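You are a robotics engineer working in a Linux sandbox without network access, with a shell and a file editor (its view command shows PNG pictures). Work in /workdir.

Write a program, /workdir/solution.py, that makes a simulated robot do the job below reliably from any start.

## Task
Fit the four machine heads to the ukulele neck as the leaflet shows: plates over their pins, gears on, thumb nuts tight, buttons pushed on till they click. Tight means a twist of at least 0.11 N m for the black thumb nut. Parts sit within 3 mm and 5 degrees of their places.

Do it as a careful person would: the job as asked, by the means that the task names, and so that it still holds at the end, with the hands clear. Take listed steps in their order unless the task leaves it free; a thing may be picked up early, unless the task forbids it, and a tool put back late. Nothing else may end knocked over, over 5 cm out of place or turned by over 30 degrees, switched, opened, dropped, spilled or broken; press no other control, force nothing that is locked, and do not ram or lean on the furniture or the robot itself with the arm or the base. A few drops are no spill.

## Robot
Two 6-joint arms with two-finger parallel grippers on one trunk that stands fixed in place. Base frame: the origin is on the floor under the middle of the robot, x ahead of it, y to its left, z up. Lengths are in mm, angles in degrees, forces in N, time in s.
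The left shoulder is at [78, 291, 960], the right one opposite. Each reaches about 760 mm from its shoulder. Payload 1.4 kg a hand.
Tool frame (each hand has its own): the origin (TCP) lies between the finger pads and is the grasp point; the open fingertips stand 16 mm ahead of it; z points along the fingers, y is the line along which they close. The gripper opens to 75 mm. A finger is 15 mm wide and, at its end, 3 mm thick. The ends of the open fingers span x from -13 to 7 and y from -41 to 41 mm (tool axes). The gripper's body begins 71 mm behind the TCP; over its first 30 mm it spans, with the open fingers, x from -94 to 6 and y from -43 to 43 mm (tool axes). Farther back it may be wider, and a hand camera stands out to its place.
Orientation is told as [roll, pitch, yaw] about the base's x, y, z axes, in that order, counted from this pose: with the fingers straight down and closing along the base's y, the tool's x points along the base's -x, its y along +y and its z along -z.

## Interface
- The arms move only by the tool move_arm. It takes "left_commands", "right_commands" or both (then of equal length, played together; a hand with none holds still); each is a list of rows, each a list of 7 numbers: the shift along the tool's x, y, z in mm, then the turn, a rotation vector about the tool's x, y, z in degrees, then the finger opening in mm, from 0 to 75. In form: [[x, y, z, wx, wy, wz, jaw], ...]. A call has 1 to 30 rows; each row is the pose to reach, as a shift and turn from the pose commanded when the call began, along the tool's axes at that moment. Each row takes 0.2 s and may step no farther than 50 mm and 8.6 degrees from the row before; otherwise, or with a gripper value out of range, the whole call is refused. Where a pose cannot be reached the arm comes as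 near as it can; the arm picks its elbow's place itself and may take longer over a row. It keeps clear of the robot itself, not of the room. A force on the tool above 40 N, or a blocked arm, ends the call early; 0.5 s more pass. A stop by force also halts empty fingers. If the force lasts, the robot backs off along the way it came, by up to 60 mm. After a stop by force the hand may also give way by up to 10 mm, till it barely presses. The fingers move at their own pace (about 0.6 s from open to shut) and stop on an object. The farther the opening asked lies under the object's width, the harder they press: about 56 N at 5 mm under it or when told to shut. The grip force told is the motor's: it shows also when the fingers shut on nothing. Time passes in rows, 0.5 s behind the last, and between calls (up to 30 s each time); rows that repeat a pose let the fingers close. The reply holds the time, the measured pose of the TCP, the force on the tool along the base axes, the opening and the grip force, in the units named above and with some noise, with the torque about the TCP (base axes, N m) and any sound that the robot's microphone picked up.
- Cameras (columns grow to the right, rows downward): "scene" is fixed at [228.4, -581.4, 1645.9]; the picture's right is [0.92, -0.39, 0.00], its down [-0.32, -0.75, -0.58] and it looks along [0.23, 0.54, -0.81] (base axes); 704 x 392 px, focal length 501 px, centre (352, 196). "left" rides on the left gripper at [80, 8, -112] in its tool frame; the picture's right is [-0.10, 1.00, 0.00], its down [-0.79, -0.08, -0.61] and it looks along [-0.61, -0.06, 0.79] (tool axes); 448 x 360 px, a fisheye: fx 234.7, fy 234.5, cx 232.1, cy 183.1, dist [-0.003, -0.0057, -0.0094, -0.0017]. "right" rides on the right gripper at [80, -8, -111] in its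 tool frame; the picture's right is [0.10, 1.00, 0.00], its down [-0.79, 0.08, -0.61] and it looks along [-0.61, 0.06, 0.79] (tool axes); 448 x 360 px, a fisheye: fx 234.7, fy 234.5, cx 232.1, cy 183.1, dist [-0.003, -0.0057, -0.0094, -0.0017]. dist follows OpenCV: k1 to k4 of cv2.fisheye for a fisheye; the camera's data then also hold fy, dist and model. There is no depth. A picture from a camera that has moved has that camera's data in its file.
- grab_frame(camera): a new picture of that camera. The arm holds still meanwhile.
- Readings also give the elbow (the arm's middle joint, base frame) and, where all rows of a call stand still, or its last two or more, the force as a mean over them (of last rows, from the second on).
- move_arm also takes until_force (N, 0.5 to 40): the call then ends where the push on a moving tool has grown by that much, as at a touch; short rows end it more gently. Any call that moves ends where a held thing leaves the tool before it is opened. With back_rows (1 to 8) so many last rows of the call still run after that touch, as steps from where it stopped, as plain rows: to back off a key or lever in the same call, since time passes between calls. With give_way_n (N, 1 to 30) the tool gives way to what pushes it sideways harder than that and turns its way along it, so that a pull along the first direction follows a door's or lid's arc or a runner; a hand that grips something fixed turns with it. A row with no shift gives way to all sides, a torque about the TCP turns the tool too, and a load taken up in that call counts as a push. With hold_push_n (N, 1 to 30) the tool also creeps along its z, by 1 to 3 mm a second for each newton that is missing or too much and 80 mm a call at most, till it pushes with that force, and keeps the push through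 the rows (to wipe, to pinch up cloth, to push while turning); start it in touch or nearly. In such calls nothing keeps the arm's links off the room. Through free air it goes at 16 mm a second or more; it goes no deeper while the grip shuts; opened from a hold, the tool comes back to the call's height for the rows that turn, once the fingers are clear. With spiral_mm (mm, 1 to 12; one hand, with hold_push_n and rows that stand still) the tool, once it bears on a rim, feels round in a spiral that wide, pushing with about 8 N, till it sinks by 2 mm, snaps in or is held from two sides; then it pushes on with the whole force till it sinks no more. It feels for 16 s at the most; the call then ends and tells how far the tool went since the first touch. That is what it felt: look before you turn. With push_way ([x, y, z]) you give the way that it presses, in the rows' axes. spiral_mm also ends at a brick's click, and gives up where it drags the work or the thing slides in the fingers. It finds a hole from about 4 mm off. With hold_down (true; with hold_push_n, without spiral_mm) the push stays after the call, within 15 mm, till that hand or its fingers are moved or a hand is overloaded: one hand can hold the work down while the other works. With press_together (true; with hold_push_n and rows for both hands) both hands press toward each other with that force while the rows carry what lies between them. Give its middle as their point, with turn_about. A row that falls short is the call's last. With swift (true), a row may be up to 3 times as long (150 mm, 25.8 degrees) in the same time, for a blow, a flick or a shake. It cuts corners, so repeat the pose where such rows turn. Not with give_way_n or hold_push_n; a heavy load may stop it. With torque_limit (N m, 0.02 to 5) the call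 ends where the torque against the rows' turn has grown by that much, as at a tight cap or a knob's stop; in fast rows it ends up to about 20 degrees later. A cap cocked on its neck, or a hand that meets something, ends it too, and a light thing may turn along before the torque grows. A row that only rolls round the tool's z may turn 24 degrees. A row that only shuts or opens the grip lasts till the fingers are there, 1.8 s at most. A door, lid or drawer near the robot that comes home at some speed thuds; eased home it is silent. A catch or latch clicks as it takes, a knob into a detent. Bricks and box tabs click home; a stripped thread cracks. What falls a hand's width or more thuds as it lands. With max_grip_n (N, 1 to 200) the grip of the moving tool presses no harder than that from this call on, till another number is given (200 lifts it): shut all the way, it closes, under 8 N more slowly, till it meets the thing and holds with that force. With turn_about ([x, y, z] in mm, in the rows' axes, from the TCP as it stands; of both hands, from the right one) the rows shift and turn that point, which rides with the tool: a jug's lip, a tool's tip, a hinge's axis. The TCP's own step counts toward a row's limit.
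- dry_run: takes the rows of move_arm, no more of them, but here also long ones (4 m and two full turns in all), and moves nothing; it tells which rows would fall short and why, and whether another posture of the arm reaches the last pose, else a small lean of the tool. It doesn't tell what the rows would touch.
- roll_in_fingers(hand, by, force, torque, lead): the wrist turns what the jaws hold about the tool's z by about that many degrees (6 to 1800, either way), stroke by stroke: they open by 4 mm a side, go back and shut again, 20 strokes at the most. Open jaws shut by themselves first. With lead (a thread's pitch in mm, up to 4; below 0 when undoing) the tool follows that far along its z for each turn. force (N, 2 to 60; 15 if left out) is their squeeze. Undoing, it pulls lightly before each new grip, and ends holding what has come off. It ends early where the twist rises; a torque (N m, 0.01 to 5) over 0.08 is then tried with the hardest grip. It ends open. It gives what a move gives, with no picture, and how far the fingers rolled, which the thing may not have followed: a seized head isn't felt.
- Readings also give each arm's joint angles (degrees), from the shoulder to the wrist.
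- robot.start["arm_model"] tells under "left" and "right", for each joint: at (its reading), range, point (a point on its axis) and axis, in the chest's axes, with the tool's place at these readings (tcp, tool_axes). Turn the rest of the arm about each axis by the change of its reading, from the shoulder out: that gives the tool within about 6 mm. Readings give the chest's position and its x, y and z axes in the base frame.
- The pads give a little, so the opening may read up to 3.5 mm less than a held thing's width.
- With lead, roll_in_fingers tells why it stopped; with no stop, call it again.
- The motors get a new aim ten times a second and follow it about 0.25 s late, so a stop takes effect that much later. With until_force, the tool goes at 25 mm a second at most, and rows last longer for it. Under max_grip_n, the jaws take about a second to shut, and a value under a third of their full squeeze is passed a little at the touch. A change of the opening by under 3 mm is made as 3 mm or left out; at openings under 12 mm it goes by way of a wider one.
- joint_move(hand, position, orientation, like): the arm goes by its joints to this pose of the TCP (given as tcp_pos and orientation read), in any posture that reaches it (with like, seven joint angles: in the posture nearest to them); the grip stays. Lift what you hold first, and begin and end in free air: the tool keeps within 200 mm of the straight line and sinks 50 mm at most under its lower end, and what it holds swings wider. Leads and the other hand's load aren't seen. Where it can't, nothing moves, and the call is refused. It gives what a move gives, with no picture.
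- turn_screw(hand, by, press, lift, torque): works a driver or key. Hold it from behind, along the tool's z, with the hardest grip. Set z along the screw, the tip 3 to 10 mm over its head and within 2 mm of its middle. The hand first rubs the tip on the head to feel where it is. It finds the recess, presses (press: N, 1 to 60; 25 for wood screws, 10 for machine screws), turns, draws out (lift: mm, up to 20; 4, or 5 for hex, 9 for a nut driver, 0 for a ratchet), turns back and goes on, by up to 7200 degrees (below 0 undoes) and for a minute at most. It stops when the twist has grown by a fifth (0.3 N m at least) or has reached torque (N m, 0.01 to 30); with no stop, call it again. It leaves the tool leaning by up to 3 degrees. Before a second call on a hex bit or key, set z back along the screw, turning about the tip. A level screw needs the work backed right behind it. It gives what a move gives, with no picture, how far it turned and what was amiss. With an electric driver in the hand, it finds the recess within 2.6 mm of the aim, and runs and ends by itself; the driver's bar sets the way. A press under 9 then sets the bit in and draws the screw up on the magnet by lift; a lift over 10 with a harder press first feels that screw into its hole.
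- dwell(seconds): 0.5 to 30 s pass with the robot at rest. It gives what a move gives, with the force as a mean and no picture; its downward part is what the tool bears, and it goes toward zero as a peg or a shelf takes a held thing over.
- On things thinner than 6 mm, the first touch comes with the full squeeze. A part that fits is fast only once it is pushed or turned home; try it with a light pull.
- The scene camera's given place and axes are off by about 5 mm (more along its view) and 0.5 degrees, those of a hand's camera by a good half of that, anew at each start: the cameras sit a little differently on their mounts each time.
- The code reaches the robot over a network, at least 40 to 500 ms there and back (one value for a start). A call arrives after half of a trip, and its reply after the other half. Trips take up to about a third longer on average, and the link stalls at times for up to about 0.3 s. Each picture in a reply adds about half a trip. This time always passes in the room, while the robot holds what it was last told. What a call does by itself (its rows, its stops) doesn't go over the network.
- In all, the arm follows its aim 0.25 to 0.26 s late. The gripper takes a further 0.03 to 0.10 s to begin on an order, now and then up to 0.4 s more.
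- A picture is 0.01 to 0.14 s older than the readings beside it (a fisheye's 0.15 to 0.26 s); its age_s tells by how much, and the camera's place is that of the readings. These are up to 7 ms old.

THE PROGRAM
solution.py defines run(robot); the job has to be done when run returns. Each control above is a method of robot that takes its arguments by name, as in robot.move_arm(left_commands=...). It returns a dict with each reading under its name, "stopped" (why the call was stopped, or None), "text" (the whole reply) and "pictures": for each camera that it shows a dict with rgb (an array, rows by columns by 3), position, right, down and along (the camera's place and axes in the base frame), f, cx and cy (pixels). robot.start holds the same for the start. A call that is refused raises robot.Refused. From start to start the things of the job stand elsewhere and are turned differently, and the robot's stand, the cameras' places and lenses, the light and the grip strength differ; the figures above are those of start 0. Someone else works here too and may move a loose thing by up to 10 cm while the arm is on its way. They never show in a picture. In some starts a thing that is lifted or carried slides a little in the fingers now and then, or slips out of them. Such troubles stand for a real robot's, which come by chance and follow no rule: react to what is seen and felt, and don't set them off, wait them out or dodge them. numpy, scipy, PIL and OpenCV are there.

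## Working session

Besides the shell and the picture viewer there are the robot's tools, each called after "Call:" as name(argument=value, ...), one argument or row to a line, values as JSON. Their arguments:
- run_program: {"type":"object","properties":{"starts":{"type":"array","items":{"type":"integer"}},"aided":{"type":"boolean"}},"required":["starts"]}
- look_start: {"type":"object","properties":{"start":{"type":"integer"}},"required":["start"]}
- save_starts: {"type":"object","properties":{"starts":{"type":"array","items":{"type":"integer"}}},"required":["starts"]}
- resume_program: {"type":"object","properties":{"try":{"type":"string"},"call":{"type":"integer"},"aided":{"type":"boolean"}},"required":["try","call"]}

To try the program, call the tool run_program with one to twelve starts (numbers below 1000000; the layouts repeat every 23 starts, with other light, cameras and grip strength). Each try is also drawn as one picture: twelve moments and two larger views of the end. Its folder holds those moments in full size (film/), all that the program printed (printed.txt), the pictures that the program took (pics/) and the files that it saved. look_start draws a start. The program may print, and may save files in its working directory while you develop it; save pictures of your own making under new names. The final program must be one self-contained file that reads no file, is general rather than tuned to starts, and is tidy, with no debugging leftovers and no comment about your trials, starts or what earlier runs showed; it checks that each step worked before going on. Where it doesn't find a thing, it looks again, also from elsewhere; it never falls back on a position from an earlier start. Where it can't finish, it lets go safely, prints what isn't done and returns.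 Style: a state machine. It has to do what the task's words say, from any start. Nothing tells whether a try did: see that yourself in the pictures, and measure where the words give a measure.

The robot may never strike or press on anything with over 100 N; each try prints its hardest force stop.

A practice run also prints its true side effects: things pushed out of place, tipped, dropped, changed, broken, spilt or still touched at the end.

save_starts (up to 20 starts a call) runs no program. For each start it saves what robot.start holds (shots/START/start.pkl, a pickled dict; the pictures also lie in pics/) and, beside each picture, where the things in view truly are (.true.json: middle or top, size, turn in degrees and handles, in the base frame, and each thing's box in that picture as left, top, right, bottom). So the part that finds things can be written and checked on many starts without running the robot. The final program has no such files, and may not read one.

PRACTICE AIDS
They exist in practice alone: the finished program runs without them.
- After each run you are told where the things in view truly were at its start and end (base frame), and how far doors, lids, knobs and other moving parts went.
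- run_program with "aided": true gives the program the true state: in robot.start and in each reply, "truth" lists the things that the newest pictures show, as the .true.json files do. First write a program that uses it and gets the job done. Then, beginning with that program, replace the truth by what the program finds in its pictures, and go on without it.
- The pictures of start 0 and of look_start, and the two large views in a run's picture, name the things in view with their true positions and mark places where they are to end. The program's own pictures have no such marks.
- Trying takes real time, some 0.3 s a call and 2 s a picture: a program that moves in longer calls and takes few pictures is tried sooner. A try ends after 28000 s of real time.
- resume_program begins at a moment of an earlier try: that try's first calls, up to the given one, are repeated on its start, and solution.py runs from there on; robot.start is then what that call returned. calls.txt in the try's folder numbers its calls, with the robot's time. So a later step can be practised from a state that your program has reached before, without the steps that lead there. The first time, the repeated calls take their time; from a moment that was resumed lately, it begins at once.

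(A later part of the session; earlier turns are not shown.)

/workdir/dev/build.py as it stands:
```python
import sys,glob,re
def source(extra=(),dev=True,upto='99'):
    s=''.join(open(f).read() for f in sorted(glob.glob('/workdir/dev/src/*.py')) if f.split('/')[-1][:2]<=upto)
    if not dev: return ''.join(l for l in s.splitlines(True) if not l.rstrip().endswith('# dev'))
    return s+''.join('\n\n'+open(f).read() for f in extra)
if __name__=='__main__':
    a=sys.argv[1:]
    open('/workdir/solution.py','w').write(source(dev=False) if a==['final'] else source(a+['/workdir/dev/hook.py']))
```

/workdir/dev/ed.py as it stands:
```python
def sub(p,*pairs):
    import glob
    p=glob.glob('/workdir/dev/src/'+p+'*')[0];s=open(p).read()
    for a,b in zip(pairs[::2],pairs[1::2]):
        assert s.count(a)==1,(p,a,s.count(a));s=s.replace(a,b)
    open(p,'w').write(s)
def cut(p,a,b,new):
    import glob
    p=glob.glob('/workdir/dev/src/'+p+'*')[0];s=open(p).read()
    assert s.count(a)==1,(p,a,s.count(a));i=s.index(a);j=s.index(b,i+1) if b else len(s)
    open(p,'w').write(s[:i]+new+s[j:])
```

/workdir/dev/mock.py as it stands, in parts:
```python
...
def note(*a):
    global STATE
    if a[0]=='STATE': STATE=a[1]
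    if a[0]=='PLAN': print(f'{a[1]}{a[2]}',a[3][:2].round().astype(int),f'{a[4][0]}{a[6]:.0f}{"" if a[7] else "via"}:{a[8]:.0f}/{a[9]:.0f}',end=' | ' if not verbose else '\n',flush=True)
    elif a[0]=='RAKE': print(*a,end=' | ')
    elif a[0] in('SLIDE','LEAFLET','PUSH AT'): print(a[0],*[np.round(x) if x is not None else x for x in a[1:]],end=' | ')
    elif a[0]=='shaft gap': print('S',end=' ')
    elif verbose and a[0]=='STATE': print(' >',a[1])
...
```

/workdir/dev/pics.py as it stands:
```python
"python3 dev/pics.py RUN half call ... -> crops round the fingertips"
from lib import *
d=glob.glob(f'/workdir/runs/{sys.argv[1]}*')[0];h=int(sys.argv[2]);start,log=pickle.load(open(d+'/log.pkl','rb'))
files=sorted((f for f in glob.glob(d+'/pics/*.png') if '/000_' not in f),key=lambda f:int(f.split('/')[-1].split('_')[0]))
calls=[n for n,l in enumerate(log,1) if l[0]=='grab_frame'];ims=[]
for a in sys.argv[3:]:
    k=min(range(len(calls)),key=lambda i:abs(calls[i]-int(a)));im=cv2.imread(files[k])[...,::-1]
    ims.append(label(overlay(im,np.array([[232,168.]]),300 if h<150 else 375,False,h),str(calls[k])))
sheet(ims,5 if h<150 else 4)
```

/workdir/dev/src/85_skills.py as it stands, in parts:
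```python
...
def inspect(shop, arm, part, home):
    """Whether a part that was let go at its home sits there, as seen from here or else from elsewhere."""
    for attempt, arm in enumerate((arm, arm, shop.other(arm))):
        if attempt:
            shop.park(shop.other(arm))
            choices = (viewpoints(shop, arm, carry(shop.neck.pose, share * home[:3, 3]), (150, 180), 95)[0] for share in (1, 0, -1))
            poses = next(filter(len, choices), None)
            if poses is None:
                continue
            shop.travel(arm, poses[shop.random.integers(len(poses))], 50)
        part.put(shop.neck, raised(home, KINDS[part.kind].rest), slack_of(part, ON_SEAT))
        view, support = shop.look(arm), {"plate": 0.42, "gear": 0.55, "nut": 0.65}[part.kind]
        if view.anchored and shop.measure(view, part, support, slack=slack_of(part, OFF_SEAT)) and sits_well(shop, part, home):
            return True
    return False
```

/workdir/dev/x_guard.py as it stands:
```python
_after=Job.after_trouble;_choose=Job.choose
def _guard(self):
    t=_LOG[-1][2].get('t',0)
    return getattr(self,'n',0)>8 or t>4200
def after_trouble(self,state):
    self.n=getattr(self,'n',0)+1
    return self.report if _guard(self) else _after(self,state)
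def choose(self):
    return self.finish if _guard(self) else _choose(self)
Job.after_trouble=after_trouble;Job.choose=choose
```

```bash
cd /workdir && python3 - <<'E'
import sys;sys.path.insert(0,'dev')
from ed import *
sub('85','''{"plate": 0.42, "gear": 0.55, "nut": 0.65}[part.kind]''','''0.6 if part.kind == "nut" else 0.44''')
E
sed -i "s/elif a\[0\] in('SLIDE','LEAFLET','PUSH AT')/elif a[0] in('SLIDE','LEAFLET','PUSH AT','excess')/" dev/mock.py
(timeout 500 python3 dev/mock.py 14 > out/mock/14.txt 2>&1 &) ; timeout 500 python3 dev/mock.py 1 0.1 | tail -3 | cut -c1-300; sleep 20; cat out/mock/14.txt | cut -c1-900
```

```text
run_down: the left arm ended early: force
S nut3 [440 -70] r25:8/4 | S button0 [ 369 -141] r15:6/3 | button1 [376  75] r10:5/3 | button2 [ 360 -201] l45:12/5 | button3 [351  24] l10via:20/2 | button3 [351 -39] r45:12/5 | All four machine heads are fitted.
sim 2560 cpu 53
LAYOUT 14
PUSH AT 1 [  0. 100.   0.  38.] 32.0 | LEAFLET [ 86. -35. -50.   0.  -0.   6.] | gearaside [ 394 -277] r-5via:17/5 | excess 7 | plate0 [ 103 -536] r15:9/6 | plate1 [ 295 -339] r10:8/4 | SLIDE [ 170. -435.  746.] 51.0 [ -65. -113.    0.] [4. 4. 0.] | SLIDE [ 214. -359.  746.] 10.0 [50.  0.  0.] [0. 0. 0.] | plate2 [ 264 -359] r10via:15/3 | plate2 [ 468 -165] r10:6/2 | SLIDE [ 170. -435.  746.] 27.0 [141. 141.   0.] [0. 0. 0.] | plate3 [ 312 -294] r25via:18/4 | plate3 [ 468 -165] r5:7/2 | gear0 [ 520 -137] r10:6/2 | gear1 [ 348 -118] r10:5/2 | gear2 [387 -81] r10:6/2 | gear3 [ 191 -295] r-30via:17/17 | gear3 [ 309 -213] r10:5/2 | nut0 [ 496 -219] r10:5/2 | S nut1 [ 565 -215] r10:5/3 | S nut2 [476  14] r15:5/3 | S nut3 [451 -76] r10:5/2 | S button0 [ 418 -202] r10:5/2 | 
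```

```bash
cd /workdir && cp -r dev/src bak/src_036 && python3 dev/build.py dev/x_guard.py && python3 -m py_compile solution.py && mkdir -p out/moved && (nohup nice -n 19 sh -c "seq 0 22 | xargs -P1 -I{} sh -c 'python3 dev/t30.py {} 40 > out/moved/{}.txt 2>&1'" >/dev/null 2>&1 &)
```

```text
(no output)
```

Call:
run_program(
  starts=[27,34,36,38],
  aided=true,
)

```text
start 27: the program ran to its end; ended at 3155 s after 1036 calls; force stops 1, the hardest at 40 N; side effects: none; picture: runs/036_start27/film.png
truly, at the start (base frame, mm): machine head middle [329.0, -74.0, 746.0], turned -86.0 degrees; brass gear middle [472.0, 194.0, 744.0], turned 28.0 degrees; machine head middle [378.0, -153.0, 746.0], turned -121.0 degrees; brass gear middle [515.0, 117.0, 744.0], turned -167.0 degrees; machine head middle [290.0, -216.0, 746.0], turned -88.0 degrees; brass gear middle [350.0, 0.0, 744.0], turned 110.0 degrees; machine head middle [381.0, -303.0, 746.0], turned -75.0 degrees; brass gear middle [328.0, 90.0, 744.0], turned 88.0 degrees; black thumb nut middle [235.0, 153.0, 745.0], turned 96.0 degrees; tuning button middle [380.0, 130.0, 744.0], turned -52.0 degrees; black thumb nut middle [578.0, 228.0, 745.0], turned -154.0 degrees; tuning button middle [230.0, 75.0, 744.0], turned -109.0 degrees; tuning button middle [279.0, 76.0, 744.0], turned -82.0 degrees; black thumb nut middle [205.0, 244.0, 745.0], turned 12.0 degrees; tuning button middle [248.0, -107.0, 744.0], turned -92.0 degrees; lamp jewel middle [302.0, 280.0, 751.0], turned -90.0 degrees
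truly, at the end (base frame, mm): machine head middle [410.0, 43.0, 796.0], turned -90.0 degrees; brass gear middle [422.0, 44.0, 797.0], turned -47.0 degrees; machine head middle [479.0, 45.0, 796.0], turned 90.0 degrees; brass gear middle [422.0, -24.0, 797.0], turned 57.0 degrees; machine head middle [410.0, -25.0, 796.0], turned -91.0 degrees; brass gear middle [468.0, 44.0, 797.0], turned 172.0 degrees; machine head middle [480.0, -23.0, 796.0], turned 90.0 degrees; brass gear middle [468.0, -25.0, 797.0], turned 168.0 degrees; black thumb nut middle [422.0, 44.0, 806.0], turned 160.0 degrees; tuning button middle [378.0, 27.0, 797.0], turned -90.0 degrees; black thumb nut middle [422.0, -24.0, 806.0], turned 174.0 degrees; tuning button middle [512.0, -7.0, 797.0], turned 90.0 degrees; black thumb nut middle [468.0, -24.0, 806.0], turned -47.0 degrees; tuning button middle [378.0, -40.0, 797.0], turned -91.0 degrees; black thumb nut middle [468.0, 44.0, 806.0], turned 113.0 degrees; tuning button middle [511.0, 61.0, 797.0], turned 90.0 degrees
approach: the left arm ended early: left hand out of reach, approached as far as the arm can
search: no thumb nut is to be seen
approach: the left arm ended early: stopped in row 16 (left hand): the force on the tool passed its limit at 40 N (the readings are from after the stop); the commanded pose is now the measured one
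All four machine heads are fitted.
cpu 371

start 34: the program ran to its end; ended at 3101 s after 971 calls; force stops 0; side effects: none; picture: runs/036_start34/film.png
truly, at the start (base frame, mm): machine head middle [401.0, -75.0, 746.0], turned -96.0 degrees; brass gear middle [454.0, 36.0, 744.0], turned -79.0 degrees; machine head middle [394.0, -156.0, 746.0], turned -77.0 degrees; brass gear middle [436.0, 141.0, 744.0], turned 98.0 degrees; machine head middle [477.0, -168.0, 746.0], turned -72.0 degrees; brass gear middle [509.0, 118.0, 744.0], turned 174.0 degrees; machine head middle [366.0, -236.0, 746.0], turned -72.0 degrees; brass gear middle [674.0, 284.0, 744.0], turned -130.0 degrees; black thumb nut middle [568.0, 196.0, 745.0], turned 170.0 degrees; tuning button middle [403.0, 218.0, 744.0], turned -113.0 degrees; black thumb nut middle [479.0, -78.0, 745.0], turned -95.0 degrees; tuning button middle [356.0, 102.0, 744.0], turned -124.0 degrees; black thumb nut middle [518.0, 205.0, 745.0], turned 147.0 degrees; tuning button middle [411.0, 74.0, 744.0], turned -94.0 degrees; black thumb nut middle [478.0, 185.0, 745.0], turned -82.0 degrees; tuning button middle [368.0, 16.0, 744.0], turned -69.0 degrees
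truly, at the end (base frame, mm): machine head middle [510.0, 42.0, 796.0], turned -90.0 degrees; brass gear middle [522.0, -24.0, 797.0], turned 1.0 degrees; machine head middle [510.0, -26.0, 796.0], turned -90.0 degrees; brass gear middle [522.0, 43.0, 797.0], turned 30.0 degrees; machine head middle [580.0, -23.0, 796.0], turned 90.0 degrees; brass gear middle [568.0, 44.0, 797.0], turned 174.0 degrees; machine head middle [580.0, 45.0, 796.0], turned 91.0 degrees; brass gear middle [568.0, -24.0, 797.0], turned 169.0 degrees; black thumb nut middle [568.0, 44.0, 806.0], turned 99.0 degrees; tuning button middle [611.0, 61.0, 797.0], turned 91.0 degrees; black thumb nut middle [568.0, -24.0, 806.0], turned -134.0 degrees; tuning button middle [612.0, -7.0, 797.0], turned 90.0 degrees; black thumb nut middle [522.0, 44.0, 806.0], turned 97.0 degrees; tuning button middle [478.0, 27.0, 797.0], turned -90.0 degrees; black thumb nut middle [522.0, -24.0, 806.0], turned -141.0 degrees; tuning button middle [479.0, -41.0, 797.0], turned -90.0 degrees
pick: the fingers did not close on the machine head plate
All four machine heads are fitted.
cpu 215

start 36: the program ran to its end; ended at 2724 s after 897 calls; force stops 0; side effects: none; picture: runs/036_start36/film.png
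truly, at the start (base frame, mm): machine head middle [366.0, -74.0, 746.0], turned -93.0 degrees; brass gear middle [564.0, 259.0, 744.0], turned -101.0 degrees; machine head middle [283.0, -130.0, 746.0], turned -69.0 degrees; brass gear middle [362.0, 86.0, 744.0], turned 48.0 degrees; machine head middle [367.0, -229.0, 746.0], turned -107.0 degrees; brass gear middle [499.0, 152.0, 744.0], turned 15.0 degrees; machine head middle [378.0, -314.0, 746.0], turned -83.0 degrees; brass gear middle [224.0, -11.0, 744.0], turned -1.0 degrees; black thumb nut middle [324.0, 216.0, 745.0], turned 76.0 degrees; tuning button middle [248.0, 188.0, 744.0], turned -58.0 degrees; black thumb nut middle [392.0, 156.0, 745.0], turned -10.0 degrees; tuning button middle [238.0, 90.0, 744.0], turned -96.0 degrees; tuning button middle [287.0, 107.0, 744.0], turned -96.0 degrees; black thumb nut middle [522.0, 205.0, 745.0], turned 180.0 degrees; tuning button middle [368.0, 24.0, 744.0], turned -38.0 degrees; lamp jewel middle [302.0, 280.0, 751.0], turned -90.0 degrees
truly, at the end (base frame, mm): machine head middle [410.0, -25.0, 796.0], turned -91.0 degrees; brass gear middle [422.0, -24.0, 797.0], turned 178.0 degrees; machine head middle [410.0, 43.0, 796.0], turned -91.0 degrees; brass gear middle [468.0, -25.0, 797.0], turned -29.0 degrees; machine head middle [480.0, 45.0, 796.0], turned 90.0 degrees; brass gear middle [422.0, 44.0, 797.0], turned -114.0 degrees; machine head middle [479.0, -23.0, 796.0], turned 90.0 degrees; brass gear middle [468.0, 44.0, 797.0], turned 13.0 degrees; black thumb nut middle [468.0, 44.0, 806.0], turned -6.0 degrees; tuning button middle [512.0, 61.0, 797.0], turned 90.0 degrees; black thumb nut middle [422.0, 44.0, 806.0], turned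 -43.0 degrees; tuning button middle [511.0, -7.0, 797.0], turned 90.0 degrees; black thumb nut middle [468.0, -24.0, 806.0], turned -1.0 degrees; tuning button middle [378.0, -40.0, 797.0], turned -91.0 degrees; black thumb nut middle [422.0, -24.0, 806.0], turned 82.0 degrees; tuning button middle [378.0, 27.0, 797.0], turned -91.0 degrees
pick: the fingers did not close on the brass gear
All four machine heads are fitted.
cpu 225

start 38: the program ran to its end; ended at 2699 s after 877 calls; force stops 0; side effects: none; picture: runs/036_start38/film.png
truly, at the start (base frame, mm): machine head middle [444.0, -112.0, 746.0], turned -99.0 degrees; brass gear middle [614.0, -181.0, 744.0], turned 113.0 degrees; machine head middle [441.0, -184.0, 746.0], turned -99.0 degrees; brass gear middle [488.0, 88.0, 744.0], turned -100.0 degrees; machine head middle [363.0, -220.0, 746.0], turned -89.0 degrees; brass gear middle [572.0, 114.0, 744.0], turned 41.0 degrees; machine head middle [440.0, -283.0, 746.0], turned -114.0 degrees; brass gear middle [588.0, 53.0, 744.0], turned 138.0 degrees; black thumb nut middle [661.0, 196.0, 745.0], turned 64.0 degrees; tuning button middle [356.0, 122.0, 744.0], turned -95.0 degrees; black thumb nut middle [343.0, 176.0, 745.0], turned -153.0 degrees; tuning button middle [455.0, 134.0, 744.0], turned -99.0 degrees; black thumb nut middle [440.0, 182.0, 745.0], turned 63.0 degrees; tuning button middle [429.0, -21.0, 744.0], turned -82.0 degrees; black thumb nut middle [476.0, -7.0, 745.0], turned 65.0 degrees; tuning button middle [431.0, 36.0, 744.0], turned -82.0 degrees
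truly, at the end (base frame, mm): machine head middle [510.0, -7.0, 796.0], turned -90.0 degrees; brass gear middle [568.0, -6.0, 797.0], turned 138.0 degrees; machine head middle [510.0, -76.0, 796.0], turned -89.0 degrees; brass gear middle [522.0, -6.0, 797.0], turned -110.0 degrees; machine head middle [580.0, -5.0, 796.0], turned 90.0 degrees; brass gear middle [522.0, -74.0, 797.0], turned 85.0 degrees; machine head middle [580.0, -73.0, 797.0], turned 91.0 degrees; brass gear middle [588.0, 53.0, 744.0], turned 138.0 degrees; black thumb nut middle [568.0, -6.0, 806.0], turned -74.0 degrees; tuning button middle [478.0, -23.0, 797.0], turned -90.0 degrees; black thumb nut middle [522.0, -6.0, 806.0], turned 154.0 degrees; tuning button middle [611.0, 11.0, 797.0], turned 90.0 degrees; black thumb nut middle [522.0, -74.0, 806.0], turned -51.0 degrees; tuning button middle [429.0, -21.0, 744.0], turned -82.0 degrees; black thumb nut middle [476.0, -7.0, 745.0], turned 65.0 degrees; tuning button middle [479.0, -92.0, 797.0], turned -89.0 degrees
pick: the fingers came down on top of something
pick: the fingers came down on top of something
pick: the fingers came down on top of something
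pick: the fingers came down on top of something
pick: the fingers came down on top of something
pick: the fingers came down on top of something
pick: the fingers came down on top of something
pick: the fingers came down on top of something
Not done: brass gear 4, thumb nut 4, tuning button 4
cpu 249
```

```bash
cd /workdir; n=$(grep -n "TROUBLE" runs/036_start38/notes.txt | head -1 | cut -d: -f1); sed -n "$((n-14)),$((n+40))p" runs/036_start38/notes.txt | cut -c1-170; grep "PLAN gear\|TROUBLE" runs/036_start38/notes.txt | cut -c1-150; grep -h "touch" runs/036_start38/notes.txt | awk '{printf "%s ",$4}'
```

```text
[63 t=217]   see neck ok sup 0.79 n 217 sur 2.0 [ 0.09  0.17 -0.56 -0.07  0.02 -0.34]
[65 t=223]   see neck ok sup 0.79 n 215 sur 0.5 [-0.1  -0.75  0.2  -0.07 -0.06 -0.04]
[67 t=228]   see neck ok sup 0.85 n 139 sur 1.0 [-0.63 -0.48 -1.1   0.03  0.04 -0.12]
[69 t=233]   see neck ok sup 0.79 n 156 sur 0.7 [-0.56 -0.13 -0.28  0.01  0.11  0.08]
[71 t=240]   see neck ok sup 0.77 n 47 sur 0.6 [-1.09 -0.29 -0.25 -0.    0.09 -0.13]
[71 t=240] FOUND ('gear', 0.94, 484.0, 82.0) ('gear', 0.9, 568.0, 107.0) ('gear', 0.86, 584.0, 47.0)
[71 t=240] STATE choose
[71 t=240] STATE approach
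[71 t=240] PLAN gear aside [584.15  47.14 743.51] left 82.5 -6.0 False 15.62 15.62 nip -10.0 4.5
[74 t=259]   see neck ok sup 0.93 n 118 sur 1.3 [ 0.08 -0.34  0.64 -0.32  0.17 -0.05]
[74 t=259] STATE pick
[76 t=263]   see neck ok sup 0.95 n 111 sur 1.2 [-0.76 -0.31  0.03 -0.07  0.09 -0.1 ]
[76 t=263]   see gear NO sup 0.50 n 8 sur 0.4 [ 1.21 -1.09  0.01 -0.   -0.01 -0.06]
[76 t=263]   see gear NO sup 0.50 n 8 sur 0.4 [ 1.21 -1.09  0.01 -0.   -0.01 -0.06]
[77 t=268] TROUBLE the fingers came down on top of something
[77 t=268] STATE recover
[79 t=273] STATE find_again
[82 t=281]   see neck ok sup 0.75 n 208 sur 0.9 [ 0.24  0.63 -0.09 -0.05  0.05  0.17]
[84 t=286]   see neck ok sup 0.81 n 217 sur 1.1 [ 0.08 -0.34  0.13 -0.04 -0.06 -0.23]
[86 t=291]   see neck ok sup 0.82 n 215 sur 0.6 [ 0.05 -0.17 -0.27  0.04 -0.05 -0.02]
[88 t=297]   see neck ok sup 0.83 n 114 sur 1.2 [ 0.16 -0.5  -0.54 -0.08  0.12  0.12]
[90 t=301]   see neck ok sup 0.74 n 138 sur 0.8 [-0.08 -0.24 -0.31  0.09  0.03 -0.1 ]
[92 t=308]   see neck ok sup 0.87 n 118 sur 1.5 [ 1.83  0.76  0.21 -0.01 -0.23  0.14]
[92 t=308] FOUND ('gear', 0.92, 567.0, 107.0) ('gear', 0.86, 583.0, 47.0) ('gear', 0.85, 482.0, 82.0)
[92 t=308] STATE choose
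[92 t=308] STATE approach
[92 t=308] PLAN gear aside [582.61  46.81 743.7 ] left 82.5 -6.0 False 17.72 17.72 nip -10.0 4.5
[95 t=326]   see neck ok sup 0.92 n 117 sur 0.6 [-0.17  0.01  0.43 -0.1   0.01 -0.01]
[95 t=326] STATE pick
[97 t=329]   see neck ok sup 0.95 n 112 sur 1.6 [ 0.27  0.84  0.14 -0.01 -0.01  0.  ]
[97 t=329]   see gear NO sup 0.50 n 8 sur 0.5 [ 1.85  0.15  0.01 -0.   -0.01  0.01]
[97 t=329]   see gear NO sup 0.50 n 8 sur 0.5 [ 1.85  0.15  0.01 -0.   -0.01  0.01]
[98 t=335] TROUBLE the fingers came down on top of something
[98 t=335] STATE recover
[100 t=340] STATE find_again
[104 t=351]   see neck ok sup 0.75 n 209 sur 0.5 [-0.3  -0.23 -0.03 -0.02  0.02  0.05]
[106 t=356]   see neck ok sup 0.81 n 217 sur 1.3 [ 0.18  0.19 -0.04 -0.03 -0.02 -0.21]
[108 t=362]   see neck ok sup 0.79 n 215 sur 1.1 [ 1.06  0.77  0.94  0.01 -0.13  0.12]
[110 t=367]   see neck ok sup 0.74 n 104 sur 1.7 [ 0.56 -0.48  0.34 -0.23  0.18  0.23]
[112 t=371]   see neck ok sup 0.64 n 140 sur 0.8 [-0.98 -0.48 -0.54  0.07  0.08 -0.13]
[114 t=378]   see neck ok sup 0.78 n 68 sur 1.1 [-1.22  0.61 -1.23  0.16  0.2  -0.01]
[114 t=378] FOUND ('gear', 0.91, 569.0, 108.0) ('gear', 0.86, 485.0, 83.0) ('gear', 0.76, 585.0, 47.0)
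[114 t=378] STATE choose
[114 t=378] STATE approach
[114 t=378] PLAN plate 0 [ 429.76 -290.91  745.56] right 0.0 20.0 True 6.76 3.13 [517.73 -12.39 789.2 ] 0 0
[117 t=393]   see neck NO sup 0.24 n 17 sur 0.2 [-0.32 -0.01 -0.35 -0.01  0.05  0.01]
[117 t=393]   see plate NO sup 0.11 n 149 sur 3.1 [-11.92 -10.54  -1.24  -0.26   0.39  -4.96]
[117 t=393] confirm plate 0.08 0.05 [ 0.18 -8.62  0.    0.    0.    0.28] True
[117 t=393] STATE find_again
[119 t=398]   see neck ok sup 0.97 n 107 sur 0.5 [-1.08  0.66 -0.59 -0.02  0.08  0.11]
[121 t=403]   see neck ok sup 0.93 n 40 sur 0.6 [-0.17  0.82  0.55  0.04 -0.05  0.08]
[123 t=408] FOUND ('plate', 0.85, 375.0, -311.0) ('plate', 0.76, 433.0, -189.0) ('plate', 0.73, 356.0, -225.0) ('plate', 0.64, 529.0, -9.0) ('plate', 0.63, 578.0, -45.0)
[123 t=408] STATE choose
[123 t=408] STATE approach
[123 t=408] PLAN plate 0 [ 438.49 -118.55  745.75] right 0.0 20.0 True 6.76 3.13 [517.74 -12.17 789.39] 0 0
[54 t=160] PLAN gear aside [584.74  45.29 744.05] left 82.5 -6.0 False 17.03 17.03 nip -10.0 4.5
[71 t=240] PLAN gear aside [584.15  47.14 743.51] left 82.5 -6.0 False 15.62 15.62 nip -10.0 4.5
[77 t=268] TROUBLE the fingers came down on top of something
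[92 t=308] PLAN gear aside [582.61  46.81 743.7 ] left 82.5 -6.0 False 17.72 17.72 nip -10.0 4.5
[98 t=335] TROUBLE the fingers came down on top of something
[247 t=739] PLAN gear 0 [485.04  82.77 744.8 ] left 285.0 25.0 True 8.28 3.55 [516.91 -10.83 792.61] 0 0
[268 t=795] PLAN gear 1 [569.39 107.62 744.66] right 15.0 45.0 True 11.07 5.65 [516.2  -79.18 792.56] 0 0
[293 t=865] PLAN gear 2 [ 604.79 -192.2   744.69] right 0.0 25.0 True 23.04 14.57 [563.31 -12.17 792.53] 0 0
[303 t=899] PLAN gear 2 [ 606.36 -187.95  744.21] right 0.0 25.0 True 22.69 14.23 [563.34 -12.24 792.03] 0 0
[323 t=958] PLAN gear 3 [585.07  46.78 744.67] left 82.5 -6.0 False 20.59 20.59 nip -10.0 4.5
[330 t=986] TROUBLE the fingers came down on top of something
[340 t=1014] PLAN gear 3 [582.83  48.36 744.7 ] left 82.5 -6.0 False 15.63 15.63 nip -10.0 4.5
[346 t=1040] TROUBLE the fingers came down on top of something
[354 t=1064] PLAN gear 3 [583.11  49.31 744.83] left 82.5 -4.0 False 15.83 15.83 nip -10.0 4.5
[360 t=1092] TROUBLE the fingers came down on top of something
[371 t=1123] PLAN gear 3 [583.35  48.75 744.77] left 82.5 -2.0 False 17.78 17.78 nip -10.0 4.5
[377 t=1151] TROUBLE the fingers came down on top of something
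[386 t=1176] PLAN gear 3 [582.83  48.71 745.01] left 82.5 -4.0 False 18.54 18.54 nip -10.0 3.0
[392 t=1204] TROUBLE the fingers came down on top of something
[402 t=1232] PLAN gear 3 [582.74  47.9  744.92] left 82.5 -4.0 False 20.94 20.94 nip -10.0 4.5
[408 t=1258] TROUBLE the fingers came down on top of something
-2.05 -1.07 -0.35 1.6 0.37 -0.76 0.42 -0.19 -0.74 -0.27 0.66 -0.2 -0.76 -0.58 0.53 -0.32 
```

```bash
cd /workdir && grep "PLAN nut\|TROUBLE\|FOUND\|SURVEYED\|SLIDE\|excess" runs/036_start27/notes.txt | cut -c1-330; cat out/moved/*.txt | cut -c1-120 | grep -c .; grep -h "inf" out/moved/*.txt | cut -c1-120; ls out/moved | wc -l
```

```text
[72 t=237] FOUND ('gear', 0.83, 517.0, 118.0) ('gear', 0.72, 352.0, 1.0) ('gear', 0.62, 331.0, 91.0)
[87 t=286] FOUND ('gear', 0.92, 518.0, 116.0) ('gear', 0.74, 331.0, 90.0) ('gear', 0.72, 352.0, 1.0)
[106 t=351] FOUND ('nut', 0.98, 237.0, 153.0) ('nut', 0.93, 208.0, 244.0) ('gear', 0.83, 518.0, 117.0) ('gear', 0.81, 475.0, 194.0) ('gear', 0.71, 352.0, 0.0) ('nut', 0.58, 583.0, 229.0) ('nut', 0.55, 677.0, 287.0)
[125 t=424] FOUND ('nut', 0.87, 206.0, 246.0) ('gear', 0.85, 517.0, 119.0) ('gear', 0.82, 473.0, 196.0) ('nut', 0.79, 581.0, 230.0) ('nut', 0.75, 237.0, 154.0) ('gear', 0.73, 351.0, 1.0)
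[125 t=424] SURVEYED ('nut', 0.44, 672.0, 287.0) ('button', 1.0, 381.0, 131.0) ('button', 1.0, 247.0, -107.0) ('button', 1.0, 278.0, 77.0) ('button', 0.99, 229.0, 76.0) ('nut', 0.79, 581.0, 230.0) ('gear', 0.73, 351.0, 1.0) ('gear', 0.85, 517.0, 119.0) ('gear', 0.82, 473.0, 196.0) ('plate', 0.83, 289.0, -218.0) ('plate', 0.79, 3
[324 t=964] FOUND ('gear', 0.97, 330.0, 92.0)
[348 t=1022] PLAN nut 0 [236.69 153.53 746.53] left 270.0 10.0 True 4.6 2.3 [423.43  44.68 801.46] 0 0
[422 t=1269] PLAN nut 1 [580.53 229.74 746.72] left 0.0 15.0 True 5.46 2.74 [422.7  -23.44 801.59] 0 0
[521 t=1508] PLAN nut 2 [304.38 341.72 746.64] left 330.0 10.0 True 4.78 2.48 [469.3   44.3  801.58] 0 0
[531 t=1538] FOUND ('nut', 0.87, 206.0, 249.0)
[537 t=1560] FOUND ('nut', 0.84, 206.0, 249.0)
[537 t=1560] PLAN nut 2 [206.14 248.63 746.64] left 60.0 -30.0 True 12.92 7.52 [469.25  44.41 801.58] 0 0
[547 t=1597] FOUND ('nut', 0.88, 205.0, 249.0)
[547 t=1597] PLAN nut 2 [205.43 248.66 746.61] left 60.0 -30.0 True 13.41 8.01 [469.32  44.41 801.55] 0 0
[548 t=1606] TROUBLE the left arm ended early: left hand out of reach, approached as far as the arm can
[555 t=1628] FOUND ('nut', 0.96, 206.0, 248.0) ('nut', 0.64, 426.0, 17.0)
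[555 t=1628] PLAN nut aside [425.83  17.44 802.93] left 285.0 10.0 False 13.56 2.66 [258.   -36.   741.47] 0 0
[571 t=1682] FOUND
[585 t=1726] FOUND
[585 t=1726] PLAN nut 2 [206.22 248.4  746.34] left 300.0 -30.0 True 13.57 8.16 [469.38  44.37 801.28] 0 0
[704 t=2125] FOUND
[719 t=2171] FOUND
[738 t=2234] FOUND
[756 t=2296] FOUND
[756 t=2296] excess 21
[756 t=2296] PLAN nut 3 [542.7  443.82 746.26] left 90.0 0.0 True 12.63 7.67 [468.71 -23.45 801.23] 0 0
[758 t=2337] TROUBLE the left arm ended early: stopped in row 16 (left hand): the force on the tool passed its limit at 40 N (the readings are from after the stop); the commanded pose is now the measured one
[760 t=2342] PLAN nut 3 [677.18 284.88 746.26] left 30.0 40.0 True 10.43 5.24 [468.71 -23.45 801.23] 0 0
[984 t=3000] FOUND ('button', 1.0, 271.0, -11.0) ('button', 0.64, 491.0, 85.0)
56
23
```

```bash
cd /workdir && python3 dev/pics.py 036_start38 110 57 74 76 97 329 345 359 376 391 407; cp out/m.png out/m1.png; python3 dev/t22.py 036_start38 75 79 2>&1 | tail -8; cat dev/src/60_arm.py | sed -n 1,142p; grep -h "touch\|TROUBLE" runs/036_start38/notes.txt | head -5; python3 dev/map.py 15 580 20 120
```

```text
75 l 11 rock q [ -20.   73.   38.   57.   92. -100.] lag [ 0.    0.1  -0.32  0.25 -0.04  0.08] err [0.1 0.1 0.4] amp [ 0.35 -1.07  2.5  -2.04  1.09  0.68] 
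77 l 20 rock q [ -20.   75.   40.   56.   91. -100.] lag [ 0.16 -2.44  0.6  -0.64  1.34  0.08] err [ 7.  -5.  22.1] amp [ 0.34 -1.11  2.51 -2.02  1.09  0.67] ['TROUBLE', 'STATE']
78 l 5      q [ -20.   73.   40.   55.   93. -100.] lag [ 0.12 -0.52  0.98 -0.98  0.22 -0.  ] err [1.2 0.2 1. ] amp  
79 l 13 rock q [ -20.   71.   39.   57.   93. -100.] lag [-0.03 -0.37  1.67 -0.97  0.02 -0.02] err [-2.6  0.6 -4.4] amp [ 0.35 -1.    2.37 -2.    1.09  0.66] ['STATE']
ns/036_start38 left 14 lag mean [ 0.02  0.03  0.17  0.01 -0.01 -0.07] sd [0.05 0.14 0.33 0.23 0.08 0.08] err sd [0.7  0.5  1.21]
ns/036_start38 right 36 lag mean [ 0.02  0.19 -0.37  0.33 -0.04 -0.02] sd [0.08 0.27 0.54 0.36 0.1  0.08] err sd [1.04 0.93 2.05]


# -------------------------------------------------------------------------------------- motion

class Trouble(Exception):
    """A step did not go as meant."""


class Arm:
    """Sends one arm along joint postures and keeps track of the pose it was last told."""

    STEP_MM, STEP_DEGREES = 36, 6
    STIFFNESS = np.array([80, 80, 80, 10, 10, 10])  # N m per radian

    def __init__(self, robot, belief, side):
        self.robot, self.side = robot, side
        self.model = ArmModel(belief, robot.start, side)
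        self.linkage = self.model.linkage
        self.reply = robot.start
        self.aim, self.settled = self.model.read, 0
        self.jaw = min(self.gap, 75)
        self.held = self.hold = None

    @property
    def gap(self):
        return self.reply[self.side + "_finger_gap"]

    @property
    def force(self):
        return np.array(self.reply.get(self.side + "_mean force", self.reply[self.side + "_force"]))

    @property
    def torque(self):
        return np.array(self.reply[self.side + "_wrist_torque"])

    @property
    def pose(self):
        return self.model.pose

    @property
    def aimed_joints(self):
        return self.linkage.joints(self.aim)

    def send(self, postures, jaws=None, **options):
        """Play one row per posture. Returns why the robot ended early, if it did."""
        poses = self.linkage.pose(np.clip(postures, self.linkage.limits[:, 0] + 1, self.linkage.limits[:, 1] - 1))
        jaws = np.broadcast_to(self.jaw if jaws is None else jaws, len(poses))
        while len(poses):
            twists = twist_of(inverse(self.aim) @ poses[:30])
            steps = np.linalg.norm(np.diff(twists, axis=0, prepend=0).reshape(-1, 2, 3), axis=2)
            allowed = (steps < np.array([49, 8.5]) * (1 + 2 * options.get("swift", 0))).all(1)
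            count = int(np.cumprod(allowed & (np.linalg.norm(twists[:, 3:], axis=1) < 175)).sum())
            if count == 0:
                poses, jaws = np.r_[[self.aim @ twisted(twists[0] / 2)], poses], np.r_[jaws[0], jaws]
                continue
            rows = np.c_[twists[:count], np.clip(jaws[:count], 0, 75)].tolist()
            try:
                self.reply = self.robot.move_arm(**{self.side + "_commands": rows}, **options)
            except self.robot.Refused as refusal:
                return str(refusal)
            ended = self.reply["stopped"] or next((key for key in self.reply if "out of reach" in key), None)
            self.aim, self.jaw = read_pose(self.reply, self.side) if ended else poses[count - 1], jaws[count - 1]
            self.model.note(self.reply, self.aim)
            if ended:
                self.settled = 0
                return ended
            poses, jaws = poses[count:], jaws[count:]
        return None

    def between(self, postures, step=STEP_MM):
        """Rows from the present aim through these postures."""
        rows = [self.aimed_joints]
        for goal in postures:
            if self.linkage.spare(goal) < -1:
                raise Trouble(f"the {self.side} arm does not reach there")
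            poses = self.linkage.pose(np.linspace(rows[-1], goal, 13))
            twists = twist_of(inverse(poses[:-1]) @ poses[1:]) * 12
            need = max(np.linalg.norm(twists[:, :3], axis=1).max() / step,
                       np.linalg.norm(twists[:, 3:], axis=1).max() / self.STEP_DEGREES)
            rows += list(np.linspace(rows[-1], goal, int(need) + 2)[1:])
        return rows[1:]

    def strain(self, q, point, force, torque=(0, 0, 0)):
        """How far beyond a posture to aim for a point of the tool to exert a force and a torque (N m)."""
        load = np.r_[np.degrees(force) / 1000, torque] @ self.linkage.jacobian(q, point)
        return np.degrees(load / self.STIFFNESS) * (1 + self.model.BENDING)

    def rocked(self, rows, point=TIP, count=9):
        """The rows with a rocking about a point of the tool that dies away at the last of them.

        It moves every joint beyond its friction, which so leaves the joints where they are aimed."""
        slope = self.linkage.jacobian(rows[0], point)
        turn = np.r_[0, 0, 0, carry(spin(2, rows[-1][0]), (0.95, 0.85, 0.5))]
        swing = np.linalg.solve(slope.T @ slope + 0.01 * np.eye(6), slope.T @ turn)
        rows = list(rows) + [rows[-1]] * count
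        return [row + swing * min(left / count, 1) * (-1) ** left for left, row in zip(range(len(rows))[::-1], rows)]

    def play(self, rows, jaws=None, **options):
        ended = self.send(rows, jaws, **options)
        if ended:
            raise Trouble(f"the {self.side} arm ended early: {ended}")

    def move(self, postures, jaw=None, settle=False, step=STEP_MM):
        """Go through free air."""
        rows = self.between(postures, step)
        self.play(rows + (self.rocked(rows[-1:]) if settle else []), jaw)
        if settle:
            self.settled += 1
            self.aim = self.aim @ twisted(twist_of(inverse(self.aim) @ self.model.read) / min(self.settled, 10))

    def glide(self, goal, point=TIP, force=(0, 0, 0), torque=(0, 0, 0), step=3):
        """Go a short way to a true pose and press there with a point of the tool."""
        q = self.model.joints_for(goal)
        rows = self.between([q], step)
        if np.any(force) or np.any(torque):
            rows += list(q + np.outer((0, 0, 0.3, 0.6, 1), self.strain(q, point, force, torque)))
        self.play(self.rocked(rows, point))

    def within_reach(self, pose):
        """The pose, leaned toward or away from the shoulder as little as the joints need."""
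        tip, leans = carry(pose, TIP), span(24, 2)
        pivot = flat(*tip, bearing(tip - self.linkage.foot))
        poses = pivot @ spin(1, leans) @ inverse(pivot) @ pose
        return poses[np.argmax(np.minimum(self.linkage.spare(self.model.joints_for(poses)), 2) - np.abs(leans) / 100)]

    def lift(self, height, step=6):
        self.glide(self.within_reach(raised(self.pose, height)), step=step)

    def coax(self, goal, point, press, drag, lean, captive):
        """Work a hole over the peg on whose end its rim has caught.

        One side of the rim leans ahead, dips past the end and is drawn against the peg's flank. That
        centres the hole, which is then righted. A captive hole is first pushed to the other side."""
        marks = [(0, 0, 0, 0.5), (4, 1, -0.8, 1)] if captive else [(0, 1, 0, 0), (3, 1, 0, 1)]
        marks = np.array(marks + [(10, 1, 1, 1), (12, 1, 1, 1), (17, 0, 0.5, 1), (19, 0, 0, 1)])
        leans, drags, presses = (np.interp(np.arange(20), marks[:, 0], column) for column in marks.T[1:])
        q = self.model.joints_for(leaned(goal, point, press, drag, lean * leans))
        q += [self.strain(row, point, a * drag + b * press) for row, a, b in zip(q, drags, presses)]
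        self.play(self.rocked(self.between(q[:1], 6) + list(q[1:]), point))

    def set_jaw(self, *openings):
        self.play([self.aimed_joints] * len(openings), openings)
[77 t=268] TROUBLE the fingers came down on top of something
[98 t=335] TROUBLE the fingers came down on top of something
[128 t=429] touch -2.05
[153 t=488] touch -1.07
[173 t=544] touch -0.35
```

View /workdir/out/m1.png

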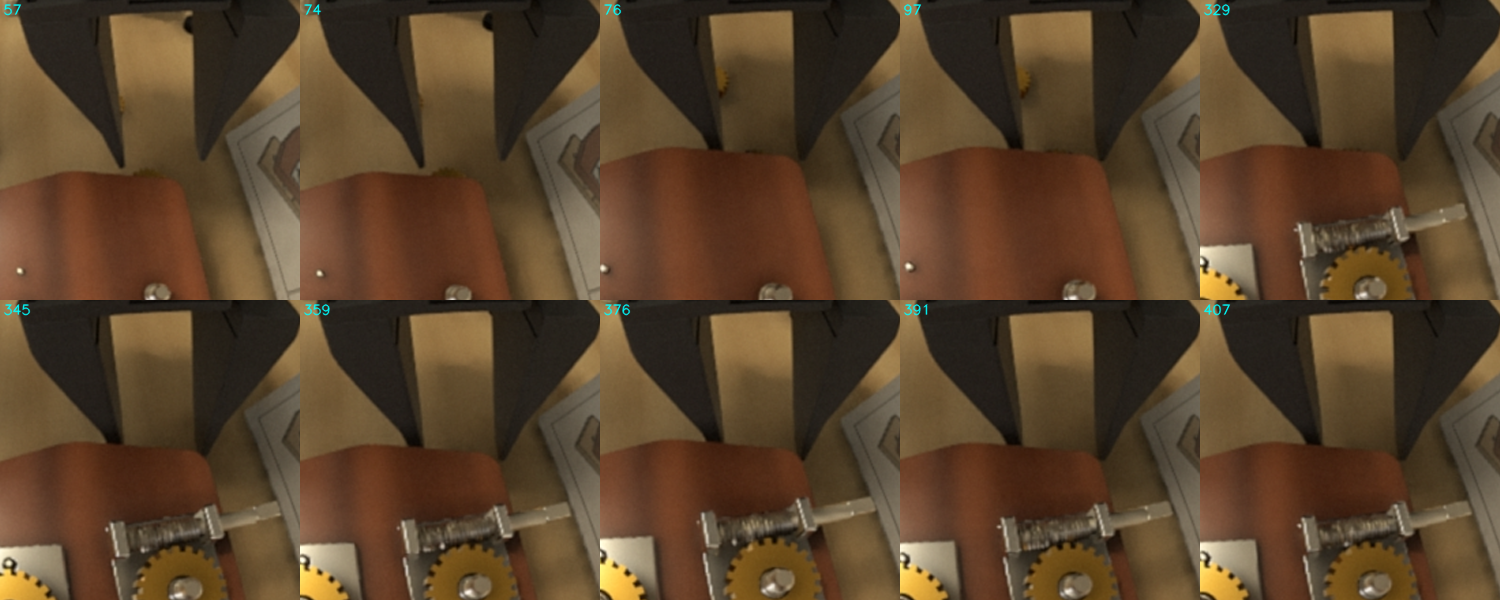

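View /workdir/out/m.png

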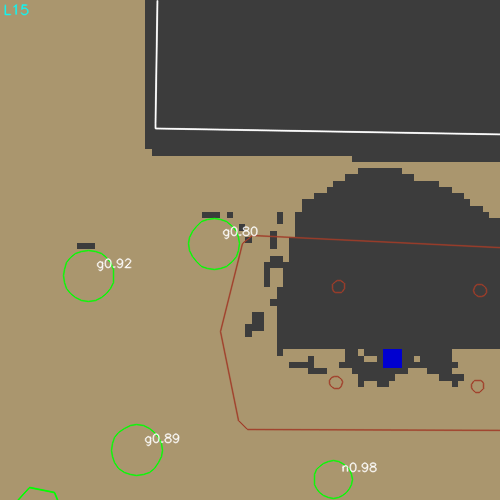

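```bash
cd /workdir && cat dev/t17.py; cat dev/replay.py | head -40; sed -n '/^HEADSTOCK/,/^PLATFORM/p' dev/src/20_shapes.py; sed -n '/^def finger_shape/,$p' dev/src/20_shapes.py; grep -n "TOES\|^TIP" dev/src/[0-4]*.py; grep -v "nip\|inf" out/moved/*.txt | cut -d: -f2 | cut -c1-120 | head -30; grep -h nip out/moved/*.txt | cut -c1-100
```

```text
"height map of a run at a call"
from replay import *
r,T=replay(sys.argv[1],lambda r:Job(r).run(),int(sys.argv[2]));shop=r.shop
def draw(shop,x,y,h,S=600):
    H=shop.heights;z=S/2/h
    px=grid(np.arange(S),np.arange(S));w=np.c_[x-(px[:,0]-S/2)/z,y-(px[:,1]-S/2)/z]
    im=np.zeros((S*S,3));im[:]=60;im[H.at(H.top,w)]=(70,100,120);im[H.at(H.bare,w)]=(110,150,170)
    hi=np.max([H.at(l,w)*(k+1) for k,l in enumerate(H.layers)],0);im[hi>0]=cv2.applyColorMap((hi*240//len(H.layers)).astype(np.uint8)[:,None],cv2.COLORMAP_JET)[hi>0,0]
    im=im.reshape(S,S,3).astype(np.uint8);f=lambda p:np.c_[S/2-(p[:,1]-y)*z,S/2-(p[:,0]-x)*z].astype(np.int32)
    for sh,p,c in [(NECK,shop.neck.pose,(40,60,160)),(LEAFLET,shop.leaflet.pose,(255,255,255)),(PLATFORM,np.eye(4),(0,0,0))]+[(p.shape,p.pose,(0,255,0) if p.trust>.55 else (255,0,255)) for p in shop.parts]:
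        for s in sh.body: cv2.polylines(im,[cv2.convexHull(f(carry(p,s.corners)))],True,c,1,cv2.LINE_AA)
    for a in shop.arms: cv2.circle(im,tuple(map(int,f(a.linkage.foot[None])[0])),8,(0,0,255),-1)
    return im
ims=[draw(shop,200,-450,350)]
vs=[v for v in shop.survey if v.colours(np.array([[40,-640,900.]]))[1][0]]
print(len(vs),len(shop.survey))
t=[cv2.resize((255*(v.picture.light/255)**(1/2.2)).astype(np.uint8)[::-1,::-1,::-1],(300,300)) for v in vs[:4]]
while len(t)<4: t.append(np.zeros((300,300,3),np.uint8))
ims.append(np.vstack([np.hstack(t[:2]),np.hstack(t[2:])]))
sheet(ims,2)
a=shop.arms[1]
for n in (87,97,185,189):
    q=np.array(r.log[n-1][2]['right_joint angles'])[JOINTS];e,w,t=a.linkage.links(q);print(n,'wrist',w[:3,3].round(),'elbow',e[:3,3].round())
from lib import *
import lib,glob
class End(BaseException): pass
class Replay:
    class Refused(Exception): pass
    def __init__(s,run,until=None):
        s.dir=glob.glob(f'/workdir/runs/{run}*')[0];s.start,s.log=pickle.load(open(s.dir+'/log.pkl','rb'));s.n=0;s.until=until or len(s.log)
        s.files=sorted((f for f in glob.glob(s.dir+'/pics/*.png') if '/000_' not in f),key=lambda f:int(f.split('/')[-1].split('_')[0]));s.k=0
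        assert len(s.files)==sum(l[0]=='grab_frame' for l in s.log),len(s.files)
    def __getattr__(s,name):
        def call(**k):
            if s.n>=s.until: raise End('end')
            nm,kw,r=s.log[s.n];s.n+=1
            if nm!=name: raise End(f'call {s.n}: {name} but was {nm}')
            if 'refused' in r: raise s.Refused(r['refused'])
            r=dict(r)
            if r.get('pictures'): r['pictures']={c:dict(p,rgb=cv2.imread(s.files[s.k])[...,::-1].copy()) for c,p in r['pictures'].items()};s.k+=1
            return r
        return call
def replay(run,body,until=None,verbose=False):
    "returns robot, traces; robot.shop is the Shop"
    r=Replay(run,until);T=[]
    def tr(tag,*a): T.append((r.n,tag,*a))
    lib.trace=tr
    lib.note=(lambda *a:print(r.n,*a)) if verbose else (lambda *a:None)
    init=Shop.__init__
    def keep(s,rob): r.shop=s;init(s,rob)
    Shop.__init__=keep
    try: body(r)
    except End as e: print('replay:',e,r.n)
    except Trouble as e: print('trouble',e,r.n)
    finally: Shop.__init__=init
    return r,T
def script(path):
    exec(open(path).read(),lib.__dict__);return lib.run
HEADSTOCK = mirrored([(90, 0), (80.5, 42.5), (76, 46.5), (-61.5, 43.6), (-93.5, 22.6), (-110, 21)])[:, ::-1]
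HEADSTOCK_SIDES = ConvexHull(HEADSTOCK[HEADSTOCK[:, 1] > -100]).equations
BUTTON = mirrored([(13.5, 6.1), (1.8, 13.4), (-1, 13.5), (-8, 12.4), (-11.2, 10.3), (-13, 7), (-13.5, 3)])

NECK = Shape(
    [Solid(prism(HEADSTOCK[HEADSTOCK[:, 1] > -100], -15.7, -1.2), "wood"),
     Solid(box((-23, 23), (-380, -92), (-23, 1)), None)]
    + [Solid(lathe([(3, 10.1), (3, 16.3), (2.2, POST_HEIGHT)], *seat[:2, 3]), "post") for seat in SEATS])
SHEET = carry(spin(1, 30), box((0, 3), (-210, 210), (0, 297)))
LEAFLET = Shape([Solid(SHEET, "paper")], bulk=[Solid(np.vstack([SHEET, box([190], (-210, 210), (0, 3))]), None)])
PLATFORM = Shape([Solid(box((-65, 165), (-412, 412), (850, 897)), None)])
def finger_shape(gap):
    """Both fingers in the tool's frame, from sections of (z, back x, thickness)."""
    pieces = [([(16.3, -4, 3), (7, -13.5, 4.5), (-10, -25.4, 7.35)], "finger"),
              ([(-10, -25.4, 7.35), (-35, -62, 17)], None), ([(-35, -62, 17), (-55, -94, 24), (-75, -94, 30)], None)]
    solids = []
    for way, (sections, material) in itertools.product((-1, 1), pieces):
        corners = [(x, way * (gap / 2 + y), z) for z, back, thickness in sections
                   for x, y in ((6.7, 0), (6.7, thickness), (back, 0), (back, thickness / 2))]
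        solids.append(Solid(np.array(corners), material))
    return Shape(solids)
dev/src/20_shapes.py:115:TIP = np.array([1.2, 0, 16.3])
dev/src/20_shapes.py:116:TOES = np.array([[6.7, 0, 17.6], [-4, 0, 17.6]])
dev/src/20_shapes.py:117:SHUT_TOES = np.array([(x, y, 17.6) for x in (6.7, -4) for y in (-2.5, 2.5)])
dev/src/20_shapes.py:151:TIPPED_SHAPES = {"gear": Shape([Solid(rod(12.2, -4, 4, 0, 12.2), "brass")]), "nut": Shape([Solid(rod(9.1, -5, 5, 0, 9.1), "black")])}
0 gear [667. 248.] [736. 205.] ['S15[-15.  26.]', 'G20/6']
10 button [458. 199.] [533. 248.] ['S8[-15. -26.]', 'G5/2']
11 gear [673. 289.] [683. 237.] ['S24[ 0. 30.]', 'G24/17']
12 gear [665. 144.] [719.  95.] ['S13[-25.  43.]', 'G19/5']
14 nut [ 565. -215.] [ 642. -218.] ['S37[-87.  50.]', 'G5/3']
14 button [ 275. -258.] [ 237. -299.] ['S12[71. 71.]', 'G5/2']
14 button [ 361. -229.] [ 354. -290.] ['S9[-35.  61.]', 'G13/2']
15 button [422. -33.] [471. -61.] ['S12[-68.  18.]', 'G5/2']
15 nut [657. 178.] [753. 154.] ['S44[-61. -35.]', 'G11/5']
17 plate [ 452. -366.] [ 391. -411.] ['S8[15. 26.]', 'G18/2']
18 nut [204. 281.] [145. 353.] ['S36[100.   0.]', 'G5/3']
2 plate [ 283. -424.] [ 209. -463.] ['S14[87. 50.]', 'G14/2']
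20 plate [ 380. -338.] [ 390. -410.] ['S8[ 0. 30.]', 'G17/2']
20 nut [763. 132.] [797. 197.] ['S105[ 8. 29.]', 'S106[ -8. -29.]', 'S105[ 8. 29.]', 'S106[ -8. -29.]']
20 button [473.  53.] [523.  63.] ['S10[ 0. 50.]', 'G5/3']
20 gear [744.  86.] [749. 159.] ['S15[-50.   0.]', 'G19/5']
21 plate [ 413. -354.] [ 454. -422.] ['S12[-50.  87.]', 'G17/2']
22 plate [ 468. -329.] [ 427. -418.] ['S9[-13.  48.]', 'G17/2']
22 button [449.  73.] [523.  51.] ['S9[-35.  35.]', 'G7/3']
22 gear [608. 160.] [627. 237.] ['S83[-70.   0.]', 'G23/10']
4 plate [ 377. -305.] [ 356. -363.] ['S10[-21.  21.]', 'G17/4']
4 button [379. 129.] [443. 117.] ['S10[13. 48.]', 'G5/2']
5 button [402. -55.] [466. -79.] ['S12[-68. -18.]', 'G5/2']
5 button [437.  16.] [475. -59.] ['S12[-68. -18.]', 'G5/2']
6 button [272.  59.] [257. 144.] ['S9[ 26. -15.]', 'G9/5']
8 plate [ 365. -428.] [ 296. -423.] ['S8[ 0. 30.]', 'G14/2']
8 button [269. 137.] [249. 183.] ['S10[ 48. -13.]', 'G6/3']
0 nut [507. 121.] [468.  44.] ['nip12/12']
0 gear [667. 248.] [730. 259.] ['nip12/12']
1 gear [575. 230.] [651. 203.] ['nip19/19']
11 gear [673. 289.] [723. 316.] ['nip40/40']
11 nut [478. -78.] [481. -12.] ['nip13/13']
11 nut [478. -78.] [480.  -9.] ['nip12/12']
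12 gear [665. 144.] [712. 115.] ['nip12/12']
12 gear [665. 144.] [721. 171.] ['nip12/12']
12 gear [665. 144.] [725. 148.] ['nip13/13']
13 gear [566. 260.] [631. 186.] ['nip22/22']
13 gear [501. 153.] [523.  67.] ['nip9/9']
14 nut [ 565. -215.] [ 639. -154.] ['nip17/17']
15 nut [657. 178.] [732. 202.] ['nip12/12']
17 gear [648. 151.] [615. 192.] ['nip11/11']
18 nut [204. 281.] [194. 346.] ['nip11/11']
19 gear [ 508. -136.] [512. -39.] ['nip8/8']
2 nut [596.  71.] [658.  42.] ['nip11/11']
20 nut [763. 132.] [742. 194.] ['nip13/13']
20 gear [744.  86.] [739. 160.] ['nip14/14']
20 gear [595.  36.] [680.  63.] ['nip13/13']
21 gear [427.  -3.] [472. -37.] ['nip10/10']
21 nut [641. 136.] [687. 114.] ['nip19/19']
21 nut [641. 136.] [636. 207.] ['nip14/14']
21 nut [641. 136.] [725. 120.] ['nip18/18']
3 nut [376.  36.] [430.  52.] ['nip15/15']
4 gear [349.  -1.] [401. -79.] ['nip13/13']
5 nut [551. 244.] [598. 205.] ['nip10/10']
6 gear [570. 107.] [659.  88.] ['nip15/15']
9 nut [594. 104.] [609. 180.] ['nip10/10']
```

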